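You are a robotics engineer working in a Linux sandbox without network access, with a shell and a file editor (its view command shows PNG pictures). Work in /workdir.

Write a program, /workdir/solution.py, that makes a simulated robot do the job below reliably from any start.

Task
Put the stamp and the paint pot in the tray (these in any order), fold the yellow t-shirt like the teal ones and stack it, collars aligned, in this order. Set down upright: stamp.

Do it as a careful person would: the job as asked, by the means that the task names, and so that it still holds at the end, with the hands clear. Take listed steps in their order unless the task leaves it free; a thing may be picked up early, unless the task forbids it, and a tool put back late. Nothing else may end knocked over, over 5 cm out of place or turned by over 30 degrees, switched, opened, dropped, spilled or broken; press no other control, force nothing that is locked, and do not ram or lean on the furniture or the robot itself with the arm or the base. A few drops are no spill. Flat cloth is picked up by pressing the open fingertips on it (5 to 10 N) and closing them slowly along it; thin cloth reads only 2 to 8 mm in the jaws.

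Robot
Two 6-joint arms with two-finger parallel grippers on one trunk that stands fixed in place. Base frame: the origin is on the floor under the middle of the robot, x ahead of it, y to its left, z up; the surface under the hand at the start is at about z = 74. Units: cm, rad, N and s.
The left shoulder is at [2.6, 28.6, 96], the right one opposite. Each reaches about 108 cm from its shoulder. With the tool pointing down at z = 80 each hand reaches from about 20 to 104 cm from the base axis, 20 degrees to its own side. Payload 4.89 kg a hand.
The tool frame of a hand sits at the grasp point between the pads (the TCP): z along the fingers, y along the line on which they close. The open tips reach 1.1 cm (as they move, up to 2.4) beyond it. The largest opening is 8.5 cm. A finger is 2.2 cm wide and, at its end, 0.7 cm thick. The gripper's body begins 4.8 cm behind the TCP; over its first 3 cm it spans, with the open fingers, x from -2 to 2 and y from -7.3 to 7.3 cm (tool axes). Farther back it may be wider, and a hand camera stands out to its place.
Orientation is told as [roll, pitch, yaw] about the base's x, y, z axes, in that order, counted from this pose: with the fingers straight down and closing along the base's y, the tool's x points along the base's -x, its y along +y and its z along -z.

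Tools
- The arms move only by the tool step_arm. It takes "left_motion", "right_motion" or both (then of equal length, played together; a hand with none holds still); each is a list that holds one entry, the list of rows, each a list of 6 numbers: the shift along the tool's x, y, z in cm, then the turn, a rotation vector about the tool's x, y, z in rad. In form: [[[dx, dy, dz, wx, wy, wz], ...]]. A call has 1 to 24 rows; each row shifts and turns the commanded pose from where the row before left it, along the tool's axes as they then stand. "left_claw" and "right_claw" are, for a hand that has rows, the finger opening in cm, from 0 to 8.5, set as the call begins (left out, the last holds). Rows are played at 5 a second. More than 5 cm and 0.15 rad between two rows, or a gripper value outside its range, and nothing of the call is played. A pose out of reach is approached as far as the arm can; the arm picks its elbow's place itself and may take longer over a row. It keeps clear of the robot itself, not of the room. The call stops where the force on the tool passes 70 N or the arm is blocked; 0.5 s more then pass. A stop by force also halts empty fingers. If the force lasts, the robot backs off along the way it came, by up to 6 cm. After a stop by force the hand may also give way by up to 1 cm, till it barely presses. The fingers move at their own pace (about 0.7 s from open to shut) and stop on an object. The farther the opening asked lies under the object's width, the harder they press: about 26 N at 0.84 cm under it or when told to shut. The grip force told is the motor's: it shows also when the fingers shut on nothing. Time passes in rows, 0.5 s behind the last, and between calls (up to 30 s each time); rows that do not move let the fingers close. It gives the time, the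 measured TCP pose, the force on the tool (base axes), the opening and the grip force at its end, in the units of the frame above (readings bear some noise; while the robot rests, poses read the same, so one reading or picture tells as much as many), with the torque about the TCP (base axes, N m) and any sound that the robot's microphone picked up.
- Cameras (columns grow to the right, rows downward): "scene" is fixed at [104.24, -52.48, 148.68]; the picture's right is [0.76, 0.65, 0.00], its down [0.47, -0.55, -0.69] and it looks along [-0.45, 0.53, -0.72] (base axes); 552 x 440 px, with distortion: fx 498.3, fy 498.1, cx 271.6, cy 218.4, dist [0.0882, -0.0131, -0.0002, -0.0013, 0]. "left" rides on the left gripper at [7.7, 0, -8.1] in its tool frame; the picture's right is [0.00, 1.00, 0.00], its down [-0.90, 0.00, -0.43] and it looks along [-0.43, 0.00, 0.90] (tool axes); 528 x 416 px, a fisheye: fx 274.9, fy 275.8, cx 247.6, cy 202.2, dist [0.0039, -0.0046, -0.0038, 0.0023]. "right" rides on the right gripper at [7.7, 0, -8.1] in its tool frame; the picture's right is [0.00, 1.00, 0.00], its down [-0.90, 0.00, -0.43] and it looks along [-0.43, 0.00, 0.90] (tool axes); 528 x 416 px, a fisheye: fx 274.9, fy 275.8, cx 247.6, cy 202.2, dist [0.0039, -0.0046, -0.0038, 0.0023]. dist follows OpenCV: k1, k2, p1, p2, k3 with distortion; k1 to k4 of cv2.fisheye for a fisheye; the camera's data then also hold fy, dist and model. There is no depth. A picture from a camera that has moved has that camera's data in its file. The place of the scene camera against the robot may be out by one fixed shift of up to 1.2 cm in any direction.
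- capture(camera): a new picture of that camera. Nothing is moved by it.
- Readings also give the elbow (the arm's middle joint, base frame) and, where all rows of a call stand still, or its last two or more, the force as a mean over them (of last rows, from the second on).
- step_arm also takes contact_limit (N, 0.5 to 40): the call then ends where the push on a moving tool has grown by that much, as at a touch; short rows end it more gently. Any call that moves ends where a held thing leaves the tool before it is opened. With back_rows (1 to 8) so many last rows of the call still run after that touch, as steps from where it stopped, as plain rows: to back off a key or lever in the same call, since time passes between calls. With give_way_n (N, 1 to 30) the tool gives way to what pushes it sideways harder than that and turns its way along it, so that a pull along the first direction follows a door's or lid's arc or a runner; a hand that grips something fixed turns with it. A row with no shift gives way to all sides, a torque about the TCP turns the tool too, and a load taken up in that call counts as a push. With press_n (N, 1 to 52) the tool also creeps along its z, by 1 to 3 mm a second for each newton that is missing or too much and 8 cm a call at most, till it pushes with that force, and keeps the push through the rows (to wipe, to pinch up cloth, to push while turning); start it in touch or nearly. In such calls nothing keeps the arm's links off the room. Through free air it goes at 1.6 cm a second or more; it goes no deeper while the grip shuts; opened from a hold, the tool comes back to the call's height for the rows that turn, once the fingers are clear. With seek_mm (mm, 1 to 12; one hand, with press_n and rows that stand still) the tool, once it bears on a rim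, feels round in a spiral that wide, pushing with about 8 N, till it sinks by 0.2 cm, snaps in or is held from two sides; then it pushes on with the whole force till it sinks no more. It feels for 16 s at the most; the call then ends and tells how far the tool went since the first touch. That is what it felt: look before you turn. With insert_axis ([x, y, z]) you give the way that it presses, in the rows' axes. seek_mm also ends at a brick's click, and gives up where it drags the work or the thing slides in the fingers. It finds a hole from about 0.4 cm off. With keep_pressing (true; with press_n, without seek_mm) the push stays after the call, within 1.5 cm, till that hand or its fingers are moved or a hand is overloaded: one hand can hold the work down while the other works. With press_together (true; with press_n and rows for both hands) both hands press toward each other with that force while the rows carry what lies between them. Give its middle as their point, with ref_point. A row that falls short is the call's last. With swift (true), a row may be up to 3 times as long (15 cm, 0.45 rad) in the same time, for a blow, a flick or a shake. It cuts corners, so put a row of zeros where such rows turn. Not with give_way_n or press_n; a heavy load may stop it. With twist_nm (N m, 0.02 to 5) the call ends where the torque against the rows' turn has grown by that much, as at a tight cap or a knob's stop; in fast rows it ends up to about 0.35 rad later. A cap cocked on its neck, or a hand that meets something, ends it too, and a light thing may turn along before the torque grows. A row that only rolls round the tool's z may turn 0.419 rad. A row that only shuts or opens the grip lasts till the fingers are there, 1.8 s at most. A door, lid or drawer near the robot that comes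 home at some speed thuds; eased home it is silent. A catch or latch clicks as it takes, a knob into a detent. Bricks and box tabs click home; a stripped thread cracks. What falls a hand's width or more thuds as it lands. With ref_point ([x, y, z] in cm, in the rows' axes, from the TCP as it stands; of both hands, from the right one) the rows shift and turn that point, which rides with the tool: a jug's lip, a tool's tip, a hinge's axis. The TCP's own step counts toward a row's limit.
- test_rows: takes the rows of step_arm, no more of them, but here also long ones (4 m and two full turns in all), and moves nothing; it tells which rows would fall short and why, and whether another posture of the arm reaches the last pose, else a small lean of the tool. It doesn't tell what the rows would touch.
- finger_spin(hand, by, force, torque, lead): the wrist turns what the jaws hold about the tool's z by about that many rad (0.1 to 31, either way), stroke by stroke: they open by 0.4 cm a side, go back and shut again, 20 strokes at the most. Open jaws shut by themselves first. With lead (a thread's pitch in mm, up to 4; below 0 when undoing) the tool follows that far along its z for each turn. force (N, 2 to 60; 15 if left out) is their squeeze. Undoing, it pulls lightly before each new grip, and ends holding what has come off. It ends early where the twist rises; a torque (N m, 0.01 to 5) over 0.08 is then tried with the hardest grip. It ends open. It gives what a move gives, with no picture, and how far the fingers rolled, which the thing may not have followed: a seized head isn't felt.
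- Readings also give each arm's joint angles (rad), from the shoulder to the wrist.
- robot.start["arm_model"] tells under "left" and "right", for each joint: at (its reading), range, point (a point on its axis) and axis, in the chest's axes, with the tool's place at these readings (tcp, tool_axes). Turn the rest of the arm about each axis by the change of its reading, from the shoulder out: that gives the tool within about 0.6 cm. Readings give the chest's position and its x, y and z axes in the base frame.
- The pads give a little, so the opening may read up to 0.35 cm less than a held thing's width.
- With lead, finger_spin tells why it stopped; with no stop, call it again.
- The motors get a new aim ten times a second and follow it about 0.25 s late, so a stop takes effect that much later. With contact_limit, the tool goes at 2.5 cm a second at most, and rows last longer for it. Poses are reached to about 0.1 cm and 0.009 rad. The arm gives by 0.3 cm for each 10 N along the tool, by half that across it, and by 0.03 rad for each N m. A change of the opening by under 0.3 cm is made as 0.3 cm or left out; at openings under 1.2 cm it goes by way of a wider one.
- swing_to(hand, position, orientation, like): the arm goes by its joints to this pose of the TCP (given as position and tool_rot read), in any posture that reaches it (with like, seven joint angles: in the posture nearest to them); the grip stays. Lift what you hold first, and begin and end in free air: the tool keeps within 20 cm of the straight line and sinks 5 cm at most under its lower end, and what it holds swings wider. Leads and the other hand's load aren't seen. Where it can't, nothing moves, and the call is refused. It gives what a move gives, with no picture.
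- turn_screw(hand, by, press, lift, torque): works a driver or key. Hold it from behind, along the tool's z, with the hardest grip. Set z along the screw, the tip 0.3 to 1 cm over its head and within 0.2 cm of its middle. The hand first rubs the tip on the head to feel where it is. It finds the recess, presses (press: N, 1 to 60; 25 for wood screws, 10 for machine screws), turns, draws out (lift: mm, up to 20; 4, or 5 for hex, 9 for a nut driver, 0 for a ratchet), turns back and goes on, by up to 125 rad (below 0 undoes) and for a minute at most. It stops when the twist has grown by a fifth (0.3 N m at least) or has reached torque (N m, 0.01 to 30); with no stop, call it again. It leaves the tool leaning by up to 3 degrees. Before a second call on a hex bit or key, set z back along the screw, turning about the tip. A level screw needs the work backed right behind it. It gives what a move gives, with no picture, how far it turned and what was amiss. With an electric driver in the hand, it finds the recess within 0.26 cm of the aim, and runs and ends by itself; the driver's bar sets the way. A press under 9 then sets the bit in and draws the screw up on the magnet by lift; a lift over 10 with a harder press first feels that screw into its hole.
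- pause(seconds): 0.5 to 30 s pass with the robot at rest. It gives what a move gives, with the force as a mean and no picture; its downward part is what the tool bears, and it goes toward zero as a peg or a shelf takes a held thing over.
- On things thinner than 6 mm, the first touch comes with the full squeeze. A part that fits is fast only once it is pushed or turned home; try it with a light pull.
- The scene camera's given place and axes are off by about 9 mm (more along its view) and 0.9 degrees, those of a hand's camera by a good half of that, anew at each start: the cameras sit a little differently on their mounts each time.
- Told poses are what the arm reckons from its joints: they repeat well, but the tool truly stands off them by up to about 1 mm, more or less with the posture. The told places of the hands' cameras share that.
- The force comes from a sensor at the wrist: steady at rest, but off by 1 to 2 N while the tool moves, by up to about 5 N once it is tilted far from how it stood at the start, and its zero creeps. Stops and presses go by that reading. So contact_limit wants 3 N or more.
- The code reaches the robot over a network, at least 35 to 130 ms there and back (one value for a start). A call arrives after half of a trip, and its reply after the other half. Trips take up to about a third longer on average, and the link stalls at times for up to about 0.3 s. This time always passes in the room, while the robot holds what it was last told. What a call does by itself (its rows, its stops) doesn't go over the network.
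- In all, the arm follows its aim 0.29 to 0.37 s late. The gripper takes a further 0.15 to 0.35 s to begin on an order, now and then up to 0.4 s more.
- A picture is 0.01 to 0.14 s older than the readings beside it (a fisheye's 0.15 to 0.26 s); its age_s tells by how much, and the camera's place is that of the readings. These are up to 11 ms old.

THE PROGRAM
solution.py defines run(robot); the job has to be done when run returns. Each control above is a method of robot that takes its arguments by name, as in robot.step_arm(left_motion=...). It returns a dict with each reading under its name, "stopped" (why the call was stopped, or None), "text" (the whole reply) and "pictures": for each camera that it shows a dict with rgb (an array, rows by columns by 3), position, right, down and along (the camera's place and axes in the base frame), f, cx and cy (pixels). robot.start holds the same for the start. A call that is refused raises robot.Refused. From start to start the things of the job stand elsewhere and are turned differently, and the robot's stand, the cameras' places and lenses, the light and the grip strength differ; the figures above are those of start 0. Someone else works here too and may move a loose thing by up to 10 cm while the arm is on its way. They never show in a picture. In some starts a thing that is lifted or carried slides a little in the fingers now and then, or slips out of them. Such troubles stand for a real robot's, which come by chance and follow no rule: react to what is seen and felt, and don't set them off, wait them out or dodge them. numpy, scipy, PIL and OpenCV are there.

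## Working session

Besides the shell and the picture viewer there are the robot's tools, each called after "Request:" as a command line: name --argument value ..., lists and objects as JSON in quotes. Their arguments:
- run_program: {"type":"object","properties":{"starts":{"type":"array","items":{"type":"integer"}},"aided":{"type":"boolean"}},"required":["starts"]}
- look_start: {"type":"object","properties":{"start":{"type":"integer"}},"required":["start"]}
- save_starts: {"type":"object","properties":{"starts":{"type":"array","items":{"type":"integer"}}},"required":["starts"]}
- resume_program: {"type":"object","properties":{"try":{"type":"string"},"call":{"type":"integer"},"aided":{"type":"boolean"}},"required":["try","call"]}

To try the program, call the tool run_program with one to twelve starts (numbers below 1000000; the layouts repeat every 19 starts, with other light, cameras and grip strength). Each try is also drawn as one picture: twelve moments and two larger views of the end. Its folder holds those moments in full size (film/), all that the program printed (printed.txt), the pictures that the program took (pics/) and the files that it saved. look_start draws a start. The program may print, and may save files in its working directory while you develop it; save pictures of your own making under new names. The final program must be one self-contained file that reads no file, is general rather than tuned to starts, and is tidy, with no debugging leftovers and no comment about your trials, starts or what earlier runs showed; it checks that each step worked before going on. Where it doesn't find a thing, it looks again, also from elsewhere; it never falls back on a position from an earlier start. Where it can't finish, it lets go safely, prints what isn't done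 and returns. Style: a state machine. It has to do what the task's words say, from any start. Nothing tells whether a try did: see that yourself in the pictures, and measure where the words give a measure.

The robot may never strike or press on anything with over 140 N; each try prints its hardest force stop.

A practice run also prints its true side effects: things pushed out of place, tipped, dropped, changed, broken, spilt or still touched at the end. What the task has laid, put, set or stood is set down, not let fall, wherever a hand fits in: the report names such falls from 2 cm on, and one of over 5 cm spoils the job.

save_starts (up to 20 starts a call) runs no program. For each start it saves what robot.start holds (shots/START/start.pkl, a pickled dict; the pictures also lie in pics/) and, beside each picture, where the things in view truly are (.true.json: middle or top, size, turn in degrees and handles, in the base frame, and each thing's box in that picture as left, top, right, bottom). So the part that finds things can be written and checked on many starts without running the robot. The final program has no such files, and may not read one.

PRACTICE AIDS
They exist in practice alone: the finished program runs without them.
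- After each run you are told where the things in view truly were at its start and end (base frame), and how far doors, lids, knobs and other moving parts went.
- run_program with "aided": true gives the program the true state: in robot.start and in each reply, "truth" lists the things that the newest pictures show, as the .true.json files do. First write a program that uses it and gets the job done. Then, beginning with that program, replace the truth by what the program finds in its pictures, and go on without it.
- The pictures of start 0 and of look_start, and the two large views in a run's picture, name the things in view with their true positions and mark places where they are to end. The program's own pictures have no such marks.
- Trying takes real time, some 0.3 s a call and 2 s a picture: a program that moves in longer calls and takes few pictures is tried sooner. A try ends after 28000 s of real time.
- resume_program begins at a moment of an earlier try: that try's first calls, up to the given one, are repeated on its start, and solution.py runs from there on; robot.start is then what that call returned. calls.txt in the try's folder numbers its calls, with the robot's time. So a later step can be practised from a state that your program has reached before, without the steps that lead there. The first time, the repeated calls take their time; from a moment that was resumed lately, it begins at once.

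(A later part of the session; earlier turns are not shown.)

```bash
cd /workdir && sed -n 1,380p src/6_job.py
```

```text
# ---------------------------------------------------------------- the job

CLOTH_LEVEL = TABLE + 0.5
PILE_TOP = TABLE + 4.2
PINCH_HEIGHT = 2.9  # the TCP above the surface when the open fingertips near it
LANE = 57.0  # the width between pile and tray in which the shirt is spread
HOLD = 16.7  # how far from its fold the folded shirt is carried
# The way of the fingertips (forward, up) that lifts the folded shirt, and the one that unrolls it on the pile.
LIFT = ((-3, 10), (-8, 17), (-12, 24))
UNROLL = ((-20.3, 24), (-18.3, 20), (-12.3, 15), (-6.3, 11), (0, 8), (-0.8, 6.5), (-1.3, 6.2))
Errand = namedtuple("Errand", "item sighting slot obstacles")


class Job:
    """The state machine. Each state is a method that does one step, checks it and names the next state."""

    # state: (how often it may be entered, where to go on after a setback in it, and where once it is given up)
    STATES = {
        "survey": (3, "survey", "done"),
        "check_tray": (16, "check_tray", "done"),
        "put_away": (16, "check_tray", "done"),
        "make_room": (24, "make_room", "return_tray"),
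        "gather": (12, "make_room", "return_tray"),
        "inspect": (48, "make_room", "return_tray"),
        "lay_again": (36, "make_room", "return_tray"),
        "fold_sides": (40, "make_room", "return_tray"),
        "fold_half": (8, "make_room", "return_tray"),
        "check_packet": (24, "make_room", "return_tray"),
        "fetch_pile": (20, "fetch_pile", "return_tray"),
        "stack": (10, "check_packet", "return_tray"),
        "check_stack": (12, "check_packet", "return_tray"),
        "return_tray": (10, "return_tray", "return_pile"),
        "return_pile": (14, "return_pile", "check_tray"),
    }

    def __init__(self, robot):
        self.robot, self.arms = robot, Arms(robot)
        self.visits = Counter()
        self.mounts = {hand: np.zeros(6) for hand in HANDS}
        self.table_colours = dict.fromkeys(HANDS)
        self.table = self.tray = self.pile = self.edge = None
        self.middle = 0.0  # the y about which the hands work
        self.tray_home = self.pile_home = None  # where these stood, while they are pushed aside
        self.errand = None
        self.tips = self.grips = self.laid_from = None  # of the last lay, or the next
        self.body = self.packet = None  # the frame of the flat shirt, and the box of the folded one
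        self.side_folds = 0
        self.stowed, self.stacked, self.shirt_left = [], False, False

    def run(self, state="survey"):
        while state != "done":
            limit, fallback, last_resort = self.STATES[state]
            self.visits[state] += 1
            if self.visits[state] > limit:
                print(f"Giving up '{state}' after {limit} attempts.")
                state = last_resort
                continue
            try:
                state = self.enter(state)
            except (Setback, self.robot.Refused) as trouble:
                print(f"{state}: {trouble}")
                self.let_go()
                state = fallback
        self.let_go()
        undone = [f"the {item.name} is not in the tray" for item in (STAMP, POT) if item.name not in self.stowed]
        undone += ["the yellow t-shirt is not folded and stacked neatly"] * (not self.stacked)
        undone += ["the tray is not back in its place"] * (self.tray_home is not None)
        undone += ["the pile is not back in its place"] * (self.pile_home is not None)
        print("Not done: " + "; ".join(undone) if undone else "Done.")

    def enter(self, state):
        return getattr(self, state)()

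    def let_go(self):
        """Set down whatever the hands hold, open them and take them up."""
        for step in (self.lower_cloth, *(partial(self.set_down, hand) for hand in HANDS)):
            try:
                step()
            except (Setback, self.robot.Refused) as trouble:
                print(f"letting go: {trouble}")

    def lower_cloth(self):
        """Raise hanging cloth clear of the table's edge, and lower it into the lane."""
        arms = self.arms
        hands = [hand for hand in HANDS if arms.holds(hand) and arms.gap(hand) < 2 and arms.aim[hand].point[2] > PILE_TOP + 4]
        if not hands:
            return
        right, left, _ = self.lane()
        ways = {}
        for hand in hands:
            x, y, _ = arms.aim[hand].point
            end = (right + left) / 2 + 12 * SIDE[hand] * (len(hands) - 1)
            ways[hand] = [free_pose(hand, point) for point in ((min(x, self.edge + 12), y, TABLE + 58),
                                                               (self.edge + 13, end, TABLE + 56), (self.edge + 26, end, CLEAR))]
        for hand in set(HANDS) - set(hands):
            arms.move({hand: [arms.overhead(hand, arms.aim[hand])[0], self.parking(hand, arms.aim[OTHER[hand]].point[1])]}, 5.0)
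            ways[hand] = [self.parking(hand, (right + left) / 2 + 10 * SIDE[hand])]
        arms.move(ways)

    def set_down(self, hand):
        arms = self.arms
        if arms.holds(hand):
            arms.move({hand: [at(arms.aim[hand].point, TABLE + PINCH_HEIGHT)]}, contact_limit=5)
        if arms.opening[hand] == 0:
            arms.stay([hand], min(OPEN, arms.gap(hand) + 3))
        if arms.aim[hand].point[2] < CLEAR:
            arms.move({hand: arms.overhead(hand, arms.aim[hand])[:1]})

    # ------------------------------------------------------------ looking

    def view(self, hand):
        view = View(self.arms.picture(hand), self.mounts[hand], self.table_colours[hand])
        self.table_colours[hand] = view.table_colour
        return view

    def parking(self, hand, y):
        """A pose that leaves the other hand room to work at this y."""
        return free_pose(hand, (56, SIDE[hand] * max(SIDE[hand] * y + 34, 20), TABLE + 32))

    def travel(self, ways, opening=None, **options):
        """Take empty hands overhead to their poses; a hand that is not named gets out of the way."""
        ways = {hand: self.arms.overhead(hand, *way) for hand, way in ways.items()}
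        opening = None if opening is None else dict.fromkeys(ways, opening)
        for hand, way in list(ways.items()):
            other = OTHER[hand]
            if other not in ways and not self.arms.holds(other):
                ways[other] = self.arms.overhead(other, self.parking(other, way[-1].point[1]))[:2]
        return self.arms.move(ways, opening, **options)

    def look(self, hand, centre, radius=14.0, height=42.0):
        pose = lookout(hand, np.asarray(centre, float), radius, height)
        if self.arms.opening[hand] < OPEN and self.arms.aim[hand].point[2] < TABLE + 7:
            self.arms.move({hand: self.arms.overhead(hand, pose)[:1]})
        self.travel({hand: [pose]}, OPEN, rest=2)
        self.arms.aim[hand] = self.arms.pose(hand)
        return self.view(hand)

    def views_of(self, centre, radius=14.0, height=42.0):
        """Views of a place: from overhead first, then wider ones from both sides."""
        centre = np.asarray(centre, float)
        near = "left" if centre[1] > 0 else "right"
        yield self.look(near, centre, radius, height)
        yield self.look(near, centre + (0, 14 * SIDE[near]), 26, 54)
        if not self.arms.holds(OTHER[near]):
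            yield self.look(OTHER[near], centre + (0, -14 * SIDE[near]), 26, 54)

    def seek(self, name, finder, views):
        for view in views:
            found = finder(view)
            if found is not None:
                return found
        raise Setback(f"the {name} is not seen")

    def see_tray(self):
        self.tray = self.seek("tray", lambda view: find_tray(view, self.table), self.views_of(self.tray.origin, 18, 46))
        return self.tray

    def see_pile(self):
        self.pile = self.seek("pile", lambda view: find_pile(view, self.table, TABLE + 3.3),
                              self.views_of(self.pile.origin, 19, 46))
        return self.pile

    def see_cloth(self, centre, radius=26.0, height=54.0, z=CLOTH_LEVEL):
        """The whole shirt; where a picture cuts it off, the next is taken over what that one shows."""
        centre = np.asarray(centre, float)
        hand = "left" if centre[1] > 0 else "right"
        for attempt in range(4):
            cloth = Cloth(self.look(hand, centre, radius, height), self.table, z)
            if cloth.area > 150 and cloth.whole:
                return cloth
            if cloth.area > 50:
                centre = (cloth.points.min(0) + cloth.points.max(0)) / 2
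            radius, height = max(radius, 26) + 2, 54
            hand = OTHER[hand] if attempt else hand
        raise Setback("the yellow t-shirt is not seen whole")

    def survey(self):
        """Look over the table from three stands; find its outline, the camera mounts, tray and pile."""
        views = {hand: [] for hand in HANDS}
        aside = 5 * self.visits["survey"] - 5
        for x, y, z, heading in ((80, 24, 116, 1.3), (66, 28, 124, 0.0), (80, 26, 116, -1.3)):
            self.travel({hand: [free_pose(hand, (x, SIDE[hand] * (y + aside), z), SIDE[hand] * heading, 0.05)]
                         for hand in HANDS}, OPEN, rest=2)
            for hand in HANDS:
                views[hand].append(self.view(hand))
        self.table, self.mounts = calibrate(views)
        self.edge = self.table.corners()[2:, 0].mean()
        views = views["left"] + views["right"]
        self.tray = self.seek("tray", lambda view: find_tray(view, self.table), views)
        grid = table_grid(self.table, 1.0)
        teal = largest(np.any([view.plan("teal", grid, TABLE + 3) for view in views], axis=0))
        if teal.sum() < 200:
            raise Setback("the pile is not seen")
        self.pile = Box.around(grid.xy[teal])
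        self.see_pile()
        return "check_tray"

    # ------------------------------------------------------------ stamp and paint pot

    def check_tray(self):
        """See where stamp and pot are, and choose the next to be put away."""
        loose, stowed, tray = {}, {}, None
        for view in self.views_of(self.tray.origin + (4, -10), 24, 52):
            tray = tray or find_tray(view, self.table)
            for item in {STAMP, POT} - {*loose, *stowed} if tray else ():
                sighting = find_item(view, item, self.table, tray)
                if sighting and sighting.lying is None and tray.outside(sighting.place) < -2.0:
                    stowed[item] = sighting.place
                elif sighting:
                    loose[item] = sighting
                elif item is POT and (place := find_stowed_pot(view, tray)) is not None:
                    stowed[item] = place
            if len(loose) + len(stowed) == 2:
                break
        else:
            raise Setback("the tray, the stamp or the paint pot is not seen")
        self.tray, self.stowed = tray, [item.name for item in stowed]
        if not loose:
            return "done" if self.shirt_left else "make_room"
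        item = min(loose, key=lambda item: length(loose[item].place - tray.origin))
        other = POT if item is STAMP else STAMP
        other = stowed[other] if other in stowed else loose[other].place
        slots = tray.world([(sign * (tray.size[0] / 2 - 5.2), 0) for sign in (1, -1)])
        grid = table_grid(self.table, 0.7)
        tall = view.plan("yellow", grid, TABLE + 2.5) | view.plan("teal", grid, TABLE + 3)
        obstacles = np.vstack([grid.xy[tall], other + 2.6 * direction(np.arange(0, 6.2, 0.4)).T])
        self.errand = Errand(item, loose[item], max(slots, key=lambda slot: length(slot - other)), obstacles)
        return "put_away"

    def free_spot(self):
        """A clear place near the table's edge, where both hands can work."""
        spots = np.array([(self.edge + x, y) for x in (9, 13) for y in range(-20, 37, 2)], float)
        room = np.minimum(length(spots[:, None] - self.errand.obstacles).min(1), self.tray.outside(spots))
        return spots[np.argmax(np.minimum(room, 11) - 0.03 * length(spots - self.errand.sighting.place))]

    def plan_upright(self, goal, floor):
        """A hand and its poses to take a standing item to a goal, with the fingers clear of other things."""
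        item, sighting, _, obstacles = self.errand
        start, end = at(sighting.place, TABLE + item.grip_height), at(goal, floor + item.grip_height)
        plans = []
        for hand, heading, lean in product(HANDS, np.arange(-1.5, 1.6, 0.25), np.arange(0, 0.56, 0.05)):
            pick = Pose(start, tool_axes(heading, lean))
            drop = Pose(end, tool_axes(np.clip(outward(hand, goal) if lean else 0.0, heading - 1, heading + 1), lean))
            if all(reaches(hand, pose.point + lift * UP, pose.axes) for pose in (pick, drop) for lift in (0, 5)):
                fingers = sighting.place + np.outer((1, -1), pick.axes[:2, 1]) * (item.grip_width / 2 + 2)
                room = length(obstacles[:, None] - fingers).min()
                plans.append((3 * lean + 0.3 * abs(heading) + max(0, 3.5 - room) + (hand == "right"), hand, pick, drop))
        return min(plans, key=lambda plan: plan[0])[1:] if plans else None

    def plan_fallen(self):
        """A hand and its poses to stand a fallen item up, or first to lay it crosswise in a clear place."""
        item, (place, lying, _), _, obstacles = self.errand
        spot = self.free_spot()
        hands = sorted(HANDS, key=lambda hand: length(place - shoulder(hand)[:2]))
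        if abs(np.sin(lying)) > 0.6 and min(length(obstacles - place).min(), self.tray.outside(place)) > 5.5:
            slanted, righted = tool_axes(lying, -0.77), tool_axes(0.0, 0.68)
            pick = Pose(at(place, TABLE + 2.2) - 0.9 * slanted[:, 2], slanted)
            drop = Pose(at(spot, TABLE + item.grip_height) - 0.9 * righted[:, 2], righted)
            for hand in hands:
                if reaches(hand, pick.point, pick.axes):
                    return hand, pick, drop
        for hand, lean in product(hands, np.arange(0, 0.56, 0.05)):
            heading = easy_heading(hand, lying)
            pick = Pose(at(place, TABLE + 2.9), tool_axes(heading, lean))
            if reaches(hand, pick.point, pick.axes):
                return hand, pick, Pose(at(spot, TABLE + 2.9), tool_axes(np.copysign(np.pi / 2, heading), lean))
        return None

    def carry_way(self, start, goal):
        """A place to carry an item through, and how high: low wherever there is a way round things."""
        def room(points):
            return length(points[:, None] - self.errand.obstacles).min()

        needed = min(self.errand.item.radius + 2.0, room(np.array([start, goal])) - 0.4)
        across = direction(bearing(goal - start) + np.pi / 2)
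        for detour, share in product((0, 4, -4, 8, -8), (0.5, 0.15)):
            via = start + share * (goal - start) + detour * across
            if room(np.vstack([np.linspace(start, via, 12), np.linspace(via, goal, 12)])) > needed:
                return via, 3.8
        return (start + goal) / 2, 9.5

    def put_away(self):
        """Take the chosen item to its slot, or a step toward it, and set it down by touch."""
        item, sighting, slot, _ = self.errand
        arms, stands = self.arms, sighting.lying is None
        if stands:
            plan = self.plan_upright(slot, TRAY_FLOOR) or self.plan_upright(self.free_spot(), TABLE)
        else:
            plan = self.plan_fallen()
        if plan is None:
            raise Setback(f"the {item.name} is out of reach")
        hand, pick, drop = plan
        self.travel({hand: [Pose(pick.point - 10 * pick.axes[:, 2], pick.axes)]}, OPEN, rest=2)
        closer = find_item(self.view(hand), item, self.table, self.tray)
        if closer is None and stands:
            raise Setback(f"the {item.name} is no longer where it was")
        closer = closer or sighting
        if (closer.lying is None) != stands or length(closer.place - sighting.place) > 2.5:
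            self.errand = self.errand._replace(sighting=closer)
            return "put_away"
        grip = pick.point + at(closer.place - sighting.place, 0)
        arms.move({hand: [grip - 6 * pick.axes[:, 2]]}, item.grip_width + 2.6)
        arms.move({hand: [grip]}, contact_limit=6)
        early = arms.aim[hand].point - grip
        if length(early) > (1.0 if stands else 2.0):
            raise Setback(f"the fingers met something on their way to the {item.name}")
        arms.stay([hand], 0)
        if abs(arms.gap(hand) - item.grip_width + 0.15) > (0.6 if stands else 1.4):
            raise Setback(f"the {item.name} is not between the fingers")
        via, lift = self.carry_way(grip[:2], drop.point[:2])
        way = [at(place, grip[2] + early[2] + lift) for place in (grip, via, drop.point)]
        arms.move({hand: [*way[:2], Pose(way[2], drop.axes), drop.point + 3.4 * UP]}, step=2)
        if not arms.holds(hand):
            raise Setback(f"the {item.name} slipped out")
        arms.move({hand: [drop.point - (1.4 if stands else 0.4) * UP]}, contact_limit=4)
        if stands and arms.aim[hand].point[2] > drop.point[2] + early[2] + 1.3:
            arms.move({hand: [way[2], way[1], Pose(way[0], pick.axes)]}, step=2)
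            raise Setback(f"the {item.name} touched down too high")
        arms.stay([hand], item.grip_width + (2.2 if stands else 3.5))
        return "check_tray"

    # ------------------------------------------------------------ room for the shirt

    def push_tray(self, shift):
        """Slide the tray along one of its axes with the sides of both fingers."""
        tray, way = self.tray, unit(shift)
        half = tray.size[np.abs(tray.axes @ way).argmax()] / 2
        start = at(tray.origin - way * (half + 1.1), TABLE + 2.7)
        pose = level_pose("left", start, easy_heading("left", bearing(way)))
        if pose is None:
            raise Setback("the tray is out of reach")
        self.travel({"left": [Pose(start - at(2 * way, -5), pose.axes)]}, 6.0)
        if self.arms.move({"left": [start - at(2 * way, 0)]}, contact_limit=5):
            raise Setback("the fingers met something beside the tray")
        self.arms.move({"left": [start + at(shift, 0), start + at(shift - 1.5 * way, 0)]}, step=1.5)

    def hem_limit(self, middle):
        """The largest x at which the hands can lay the hem about this y, and then fold its corners in."""
        laying = [farthest(hand, middle + 16 * SIDE[hand]) - 1 for hand in HANDS]
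        folding = [max(min(farthest(hand, middle + side * y) for y in (16, 5)) for hand in HANDS) + 0.5
                   for side in (1, -1)]
        return min(laying + folding)

    def pile_in_reach(self):
        """The pile as it stands if both hands can lay the shirt on it, else as it is to be pushed for that."""
        pile = self.pile
        for way in range(50):
            goal = Box(pile.origin + way * direction(2.05), max(pile.angle, min(0.0, pile.angle + 0.015 * way)), pile.size)
            if reaches("left", *side_hold("left", goal, (4.0 + 1.5 * (way > 0), 8.6), 6.0)):
                return goal
        raise Setback("the pile cannot be brought within reach")

    def lane(self, shift=0.0):
        """The right and the left side of the free lane, and the y at which the shirt is best folded."""
        right, left = self.pile.corners()[:, 1].max(), self.tray.corners()[:, 1].min() + shift
        least = max(right + 24, self.pile_in_reach().corners()[:, 1].max() + 16)
        return right, left, max(least, min(0.0, left - 27))

    def make_room(self):
        """Push the tray aside if the lane beside the pile is too narrow or too far to one side."""
        def roomy(shift):
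            right, left, middle = self.lane(shift)
            return left > max(right + LANE - 4, middle + 26) and (middle > -1 or self.hem_limit(middle) > self.edge + 35)

        if roomy(0):
            return "gather"
        tray = self.see_tray()
        way = max([*tray.axes, *-tray.axes], key=lambda axis: axis[1])
        spare = self.table.corners()[:, 1].max() - tray.corners()[:, 1].max() - 4
        shift = way / way[1] * min(spare, next((shift + 4 for shift in range(30) if roomy(shift)), 30))
        if shift[1] < 2:
            return "gather"
        self.tray_home = tray.origin if self.tray_home is None else self.tray_home
        self.push_tray(shift)
        self.see_tray()
        return "make_room"

    # ------------------------------------------------------------ handling cloth

    def pinch(self, grips, headings, opening=4.0):
```

```bash
cd /workdir && sed -n 380,900p src/6_job.py
```

```text
    def pinch(self, grips, headings, opening=4.0):
        """Pinch cloth with these hands; one that comes up empty tries again farther in."""
        arms = self.arms
        for attempt in range(3):
            poses = {}
            for hand, grip in grips.items():
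                surface = PILE_TOP if self.pile.outside(grip.place) < 2 else TABLE
                point = at(grip.place + 0.8 * attempt * grip.inward, surface + PINCH_HEIGHT)
                poses[hand] = level_pose(hand, point, headings[hand])
                if poses[hand] is None:
                    raise Setback(f"the cloth at {grip.place.round()} is out of the {hand} hand's reach")
            if attempt:
                arms.stay(grips, 2.0)
                arms.move({hand: [arms.aim[hand].point + 3 * UP] for hand in grips})
                arms.move({hand: [pose.point + 2 * UP, pose] for hand, pose in poses.items()}, opening + attempt)
            else:
                self.travel({hand: [pose] for hand, pose in poses.items()}, opening)
            arms.stay(grips, rows=3, press_n=7)
            arms.stay(grips, 0, press_n=7)
            grips = {hand: grip for hand, grip in grips.items() if not arms.holds(hand)}
            if not grips:
                return
        raise Setback("the fingers do not get hold of the cloth")

    def carry(self, ways, **options):
        """Move hands of which some hold cloth, and see that they still do."""
        holding = [hand for hand in HANDS if self.arms.holds(hand)]
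        touched = self.arms.move(ways, **options)
        if not all(map(self.arms.holds, holding)):
            raise Setback("the cloth slipped out")
        return touched

    def release(self, brushes, opening=3.0):
        """Open the fingers and brush on a little, which flattens the ridge that they pinched up."""
        self.arms.stay(brushes, opening)
        ways = {}
        for hand, brush in brushes.items():
            start = self.arms.aim[hand]
            end = start.point + at(brush, 0.6)
            end = end if reaches(hand, end - at(brush, 0) / 2, start.axes) else start.point
            ways[hand] = [end, end - 4 * start.axes[:, 2]]
        self.arms.move(ways, step=2)

    def gather(self):
        """Take a tip of the shirt, then twice the tip that trails farthest from it, and lay it out."""
        right, left, _ = self.lane()
        self.middle = (right + left) / 2
        cloth = self.see_cloth((self.edge + 24, self.middle - 6), z=TABLE + 1.5)
        centre = cloth.points.mean(0)

        def merit(places):
            reachable = places[:, 0] < np.array([max(farthest(hand, y) for hand in HANDS) - 3 for y in places[:, 1]])
            crowding = np.maximum(0, 7 - np.minimum(self.pile.outside(places), self.tray.outside(places)))
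            return np.where(reachable, length(places - centre) - 2 * crowding, -np.inf)

        grip = cloth.grip(merit, 1.6)
        if grip is None:
            raise Setback("no part of the shirt is within reach")
        hand = "left" if grip.place[1] > 0 else "right"
        self.pinch({hand: grip}, {hand: 0.0})
        self.take_trailing_tip(OTHER[hand])
        self.arms.stay([hand], 6.0)
        self.take_trailing_tip(hand)
        self.tips = None
        return self.lay_out({hand: 0.0 for hand in HANDS})

    def take_trailing_tip(self, hand):
        """Let the shirt hang from the other hand, draw it out over the table, and pinch the tip that trails."""
        holder = OTHER[hand]
        foot = np.array([self.edge + 11, self.middle])
        way = [at((self.arms.aim[holder].point[:2] + foot) / 2, TABLE + 28), at(foot, TABLE + 56)]
        for aside, height in ((16, 22), (22, 12)):
            above = foot + (22, aside * SIDE[holder])
            self.carry({holder: [free_pose(holder, point) for point in (*way, at(above, TABLE + height))],
                        hand: [self.parking(hand, self.middle + 6 * SIDE[hand])]})
            cloth = Cloth(self.look(hand, foot + (0, 8 * SIDE[hand]), 15, 42), self.table, CLOTH_LEVEL)
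            grip = cloth.grip(lambda p: np.where((p - above) @ (foot - above) > 0, length(p - above), -np.inf), 1.4)
            if grip and can_hold({holder: above, hand: grip.place}):
                return self.pinch({hand: grip}, {hand: 0.0})
            way = []
        raise Setback("no tip of the shirt trails far enough from the hand")

    def lay_out(self, headings):
        """Hang the shirt from both hands, stretch it, and draw it over the table's edge till it lies."""
        arms, edge = self.arms, self.edge
        right, left, best = self.lane()
        self.middle = best if self.tips == BY_HEM else (right + left) / 2
        span = length(np.subtract(*TIPS[list(self.tips)])) if self.tips else 58
        half = min(length(arms.aim["left"].point - arms.aim["right"].point) / 2 - 1.5, span / 2 - 3.5, 21)

        def abreast(stations, half):
            return {hand: [free_pose(hand, (x, self.middle + SIDE[hand] * half, z), headings[hand])
                           for x, z in stations] for hand in HANDS}

        start = np.mean([arms.aim[hand].point[0] for hand in HANDS])
        ways = abreast([((start + edge + 12) / 2, TABLE + 26), (edge + 7, TABLE + 50)], half)
        self.carry({hand: [arms.aim[hand].point - 4 * arms.aim[hand].axes[:, 2], *ways[hand]] for hand in HANDS})
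        self.carry({hand: [arms.aim[hand].point + (0, SIDE[hand] * (span / 2 + 1 - half), 0)] for hand in HANDS},
                   step=1, contact_limit=3)
        half = (arms.aim["left"].point[1] - arms.aim["right"].point[1]) / 2 - 0.9
        reach = min(farthest(hand, self.middle + SIDE[hand] * half) for hand in HANDS)
        if self.tips == BY_HEM:
            end = min(self.hem_limit(self.middle), edge + SHIRT_LENGTH + 2)
        elif self.tips == BY_SLEEVES:
            end = min(reach - 1, edge + 43)
        else:  # a tip that is let go here is to be taken again
            end = min(reach - 1, np.clip(reach - 5, edge + 34, edge + 39))
        low = TABLE + (3.3 if half < (left - right) / 2 - 5 else 6.5)
        self.carry(abreast([(edge - 10, TABLE + 46), (edge - 10, TABLE + 14), (edge + 12, TABLE + 9),
                            (end - 1, low + 1.7), (end, low)], half))
        self.laid_from = [arms.aim[hand].point[:2] for hand in HANDS]
        self.release({hand: np.array([1.0, SIDE[hand]]) for hand in HANDS}, 2.5)
        return "inspect"

    def inspect(self):
        """Recognise how the shirt lies, and choose the two tips that bring it nearest to flat and face down."""
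        cloth = self.see_cloth((self.edge + 22, self.middle))
        drape, match = recognise(cloth, *self.laid_from)
        if match < 0.75:
            return "gather"
        drape = drape.right_way_up(cloth, self.tips)
        held = drape.held_tips()
        by_hem = held == dict(zip(BY_HEM, (0, 1)))
        if by_hem and match > 0.86 and cloth.lies_flat():
            self.body, self.side_folds = cloth.body_frame(np.arange(26, 42, 2.0)), 0
            return "fold_sides"
        grips = drape.grips(cloth)
        choices = [tips for tips in LAYS_TO_GO if set(tips) <= set(grips) and tuple(held.get(tip) for tip in tips) != (0, 1)
                   and can_hold({hand: grips[tip].place for hand, tip in zip(HANDS, tips)})]
        if not choices:
            return "gather"
        self.tips = min(choices, key=lambda tips: LAYS_TO_GO[tips] + 0.5 * held.keys().isdisjoint(tips))
        self.grips = {hand: grips[tip] for hand, tip in zip(HANDS, self.tips)}
        return "lay_again"

    def lay_again(self):
        """Pinch the two chosen tips and lay the shirt out from them."""
        line = bearing(self.grips["left"].place - self.grips["right"].place)
        self.pinch(self.grips, {hand: easy_heading(hand, line) for hand in HANDS})
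        swing = wrap(np.pi / 2 - line)
        return self.lay_out({hand: np.clip(wrap(heading_of(self.arms.aim[hand].axes)) + swing, -1.7, 1.7) for hand in HANDS})

    # ------------------------------------------------------------ folding

    def fold_in(self, frame, grip, crease):
        """Turn the cloth at a grip over the line that runs beside the frame's axis at `crease`."""
        if grip is None:
            raise Setback("the cloth that is to be folded in is off the table")
        along, across = frame.local(grip.place)
        goal = frame.world((along, np.sign(crease) * min(2 * abs(crease) - abs(across), abs(crease) - 1.5)))
        own = "left" if crease > 0 else "right"
        hand = own
        if any(place[0] > farthest(own, place[1]) for place in (grip.place, goal)):
            hand = max(HANDS, key=lambda h: min(farthest(h, place[1]) - place[0] for place in (grip.place, goal)))
        self.pinch({hand: grip}, {hand: frame.angle})
        start = self.arms.aim[hand]
        way = arc(start.point + 0.5 * UP, at(goal, TABLE + 3.5), min(0.7 * abs(across - crease) + 1.5, 9.0))
        heading = heading_of(start.axes)
        self.carry({hand: [free_pose(hand, point, heading) for point in way]}, step=3)
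        self.release({hand: -np.sign(crease) * frame.axes[1]})

    def fold_sides(self):
        """Fold in the sleeves or else the hem's corners, whichever make the shirt wider than the pile."""
        crease, frame = self.pile.size[1] / 2 - 0.1, self.body
        cloth = self.see_cloth((self.edge + 22, self.middle))
        along, across = frame.local(cloth.points).T
        for start, end, slant, inset in ((-9, 21, 0.0, 1.2), (38, 56, 0.35, 1.1)):
            zone = across[(along > start) & (along < end)]
            if len(zone) == 0 or self.side_folds > 8:
                raise Setback("the sides of the shirt do not stay folded")
            if np.ptp(zone) < 2 * crease + 3:
                continue
            for side in (side for side in (1, -1) if (side * zone).max() > crease + 1.5):
                def merit(places):
                    local = frame.local(places)
                    return np.where((local[:, 0] > start) & (local[:, 0] < end), local @ (slant, side), -np.inf)

                self.side_folds += 1
                self.fold_in(frame, cloth.grip(merit, inset), side * (crease - 0.6 * slant))
            return "fold_sides"
        return "fold_half"

    def fold_half(self):
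        """Take the strip by its shoulders, draw it taut, and lay the shoulders over on the hem."""
        arms = self.arms
        centre = (self.edge + 22, self.middle)
        cloth = self.see_cloth(centre)
        frame = cloth.body_frame(np.arange(20, 44, 2.0))
        headings = {hand: frame.angle - SIDE[hand] * np.pi / 2 for hand in HANDS}
        overhang = self.edge - frame.origin[0]
        if overhang > 0.5:
            along = overhang + 3.5
            sides = dict(zip(HANDS[::-1], cloth.sides(frame, [along])[0]))
            self.pinch({hand: Grip(frame.world((along, sides[hand] - 2 * SIDE[hand])), -SIDE[hand] * frame.axes[1])
                        for hand in HANDS}, headings)
            shift = at((overhang + 1.5) * frame.axes[0], 0)
            self.carry({hand: [arms.aim[hand].point + way for way in (1.7 * UP, shift + 1.7 * UP, shift + 0.7 * UP)]
                        for hand in HANDS}, step=2.5)
            arms.stay(HANDS, 3.5)
            cloth = self.see_cloth(centre)
        local = frame.local(cloth.points)
        collar = np.percentile(local[:, 0], 0.3)
        middle = np.percentile(local[local[:, 0] < collar + 8, 1], (1, 99)).mean()
        ends = {hand: np.percentile(local[np.abs(local[:, 1] - middle - 8.6 * SIDE[hand]) < 1, 0], 0.5) + 1.7
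                for hand in HANDS}
        self.pinch({hand: Grip(frame.world((ends[hand], middle + 8.6 * SIDE[hand])), frame.axes[0]) for hand in HANDS},
                   headings, 5.0)
        strip = SHIRT_LENGTH - 1.7
        drawn = (self.edge + 29 - strip - frame.origin[0]) / frame.axes[0, 0]
        ways = {}
        for hand in HANDS:
            inset = ends[hand] - collar
            start = at(frame.world((drawn + inset, 8.6 * SIDE[hand])), TABLE + 4.5)
            end = at(frame.world((drawn + strip - inset + 1.5, 8.6 * SIDE[hand])), TABLE + 4.3)
            ways[hand] = [arms.aim[hand].point + at(-2 * frame.axes[0], 2), start]
            ways[hand] += [free_pose(hand, point, headings[hand]) for point in arc(start, end, 15, 8)]
        self.carry(ways, step=3.5)
        self.release({hand: 3 * frame.axes[0] for hand in HANDS})
        return "check_packet"

    # ------------------------------------------------------------ stacking

    def see_packet(self, centre, surface, angle):
        """Measure the folded shirt; tells whether it is neat, print up and of the pile's size."""
        cloth = self.see_cloth(centre, 18, 45, surface + 1.5)
        if not cloth.face_up or Box.around(cloth.points).size.max() > 33:
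            return False
        self.packet, stray = cloth.packet(angle)
        excess = self.packet.size - self.pile.size - (1.2, 0.6)
        print("   packet", self.packet.origin, self.packet.size, round(np.degrees(self.packet.angle)), "fill", round(cloth.area / self.packet.size.prod(), 2), "stray", round(stray, 1), "excess", excess, "print", self.packet.local(cloth.print.mean(0)))
        return np.abs(excess).max() < 3.2 and stray < 2.6

    def check_packet(self):
        return "fetch_pile" if self.see_packet((self.edge + 17, self.middle), TABLE, 0.0) else "make_room"

    def push_pile(self, goal):
        """Push the pile a stretch toward a goal with the shut fingertips, low on a side; off centre it turns too."""
        pile, shift = self.pile, goal.origin - self.pile.origin
        quarter = max((0, 1, -1), key=lambda quarter: direction(pile.angle + quarter * np.pi / 2) @ shift)
        face = Frame(pile.origin, pile.angle + quarter * np.pi / 2)
        depth, width = (pile.size[::-1] if quarter else pile.size) / 2
        slant = np.clip(wrap(bearing(shift) - face.angle), -0.45, 0.45)
        way = direction(face.angle + slant)
        offset = -depth * np.tan(slant) - 230 * wrap(goal.angle - pile.angle) / max(length(shift), 10)
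        touch = face.world((-depth - 1.0, np.clip(offset, 2.5 - width, width - 2.5)))
        stations = [touch + distance * way for distance in (-3.5, np.clip(way @ shift, 3, 14))]
        heading = easy_heading("right", bearing(way))
        lean = 0.55 * np.cos(heading - bearing(way))
        axes = min((free_pose("right", at(place, TABLE + 2.5), heading, lean).axes for place in stations),
                   key=lambda axes: -axes[2, 2])
        start, end = (fingertips_at(at(place, TABLE + 1.25), axes).point for place in stations)
        self.travel({"right": [Pose(start + 6 * UP, axes)]}, 0.0)
        if self.arms.move({"right": [start]}, contact_limit=5):
            raise Setback("the fingers met something beside the pile")
        self.arms.move({"right": [end, end - at(2.5 * way, -0.5)]}, step=1.5)

    def fetch_pile(self):
        """Push the pile toward the middle till both hands reach it."""
        pile = self.see_pile()
        goal = self.pile_in_reach()
        print("   pile", pile.origin, np.degrees(pile.angle).round(), "goal", goal.origin, np.degrees(goal.angle).round())
        if length(goal.origin - pile.origin) < 0.5:
            return "stack"
        self.pile_home = self.pile_home or pile
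        self.push_pile(goal)
        self.pile = goal if length(goal.origin - pile.origin) < 14 else Box((pile.origin + goal.origin) / 2, pile.angle, pile.size)
        return "fetch_pile"

    def stack(self):
        """Scoop up both sides of the folded shirt below its shoulders, and unroll it on the pile, fold first."""
        arms, pile = self.arms, self.pile
        on_pile = pile.outside(self.packet.origin) < 0
        surface = PILE_TOP if on_pile else TABLE
        if not self.see_packet(self.packet.origin, surface, self.packet.angle):
            return "make_room"
        packet, raised = self.packet, surface - TABLE
        places = {hand: np.array([HOLD - packet.size[0] / 2, SIDE[hand] * (packet.size[1] / 2 - 0.9)]) for hand in HANDS}
        for lean in np.arange(0, 0.66, 0.05):
            poses = {hand: side_hold(hand, packet, places[hand], raised + 1.5, lean, 0.25) for hand in HANDS}
            if all(reaches(hand, *pose) for hand, pose in poses.items()):
                break
        self.travel({hand: [pose] for hand, pose in poses.items()}, 5.0)
        arms.stay(HANDS, rows=3, press_n=7)
        arms.move({hand: [arms.aim[hand].point - at(SIDE[hand] * packet.axes[1], 0)] for hand in HANDS}, 2.4,
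                  step=0.25, press_n=7)
        arms.stay(HANDS, rows=3, press_n=7)
        arms.stay(HANDS, 0, press_n=7)
        if not all(arms.holds(hand) and arms.gap(hand) < 1.3 for hand in HANDS):
            raise Setback("the fingers do not get hold of the folded shirt")
        places = {hand: packet.local((pose.point + FINGERTIPS * pose.axes[:, 2])[:2]) for hand, pose in arms.aim.items()}
        self.carry({hand: [side_hold(hand, frame, places[hand] + (forward, 0), height)
                           for frame, way in ((packet, LIFT), (pile, UNROLL)) for forward, height in way]
                    for hand in HANDS}, step=3)
        arms.stay(HANDS, 2.5)
        arms.move({hand: [arms.aim[hand].point + at(aside * SIDE[hand] * pile.axes[1], up) for aside, up in ((2, 0.3), (3, 4))]
                   for hand in HANDS}, step=1.5)
        return "check_stack"

    def check_stack(self):
        """Measure the shirt against the pile's edges."""
        pile = self.pile
        if not self.see_packet(pile.origin, PILE_TOP, pile.angle):
            return "make_room"
        packet = self.packet
        misses = pile.local(packet.corners()) - pile.local(Box(pile.origin, pile.angle, pile.size + (1.2, 0.6)).corners())
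        print("   misses", misses.round(1).tolist())
        if np.abs(misses).max() > 2.6:
            return "stack"
        self.stacked = True
        if self.pile_home is not None:  # from here on the pile is known by the shirt on it
            self.pile_home = Frame(self.pile_home.world(pile.local(packet.origin)), self.pile_home.angle)
        return "return_tray"

    # ------------------------------------------------------------ putting things back

    def return_tray(self):
        """Push the tray back to where it stood."""
        self.shirt_left = True
        if self.tray_home is not None:
            shift = self.tray_home - self.see_tray().origin
            if length(shift) > 2.5:
                way = max([*self.tray.axes, *-self.tray.axes], key=lambda axis: axis @ shift)
                self.push_tray(way * (way @ shift))
                return "return_tray"
        self.tray_home = None
        return "return_pile"

    def return_pile(self):
        """Push the pile back to where it stood."""
        home, pile = self.pile_home, self.pile
        if home is not None:
            if self.stacked:
                seen = Box.around(self.see_cloth(pile.origin, 19, 46, PILE_TOP + 1.5).points, pile.angle)
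                self.pile = pile = Box(seen.origin, seen.angle, pile.size)
            else:
                pile = self.see_pile()
            print("   pile", pile.origin, np.degrees(pile.angle).round(), "home", home.origin, np.degrees(home.angle).round())
            shift = home.origin - pile.origin
            if length(shift) > 2.2 or abs(wrap(home.angle - pile.angle)) > 0.3:
                self.push_pile(home)
                self.pile = Box(pile.origin + unit(shift) * min(length(shift), 13), pile.angle, pile.size)
                return "return_pile"
        self.pile_home = None
        return "check_tray"


def run(robot):
    Job(robot).run()
```

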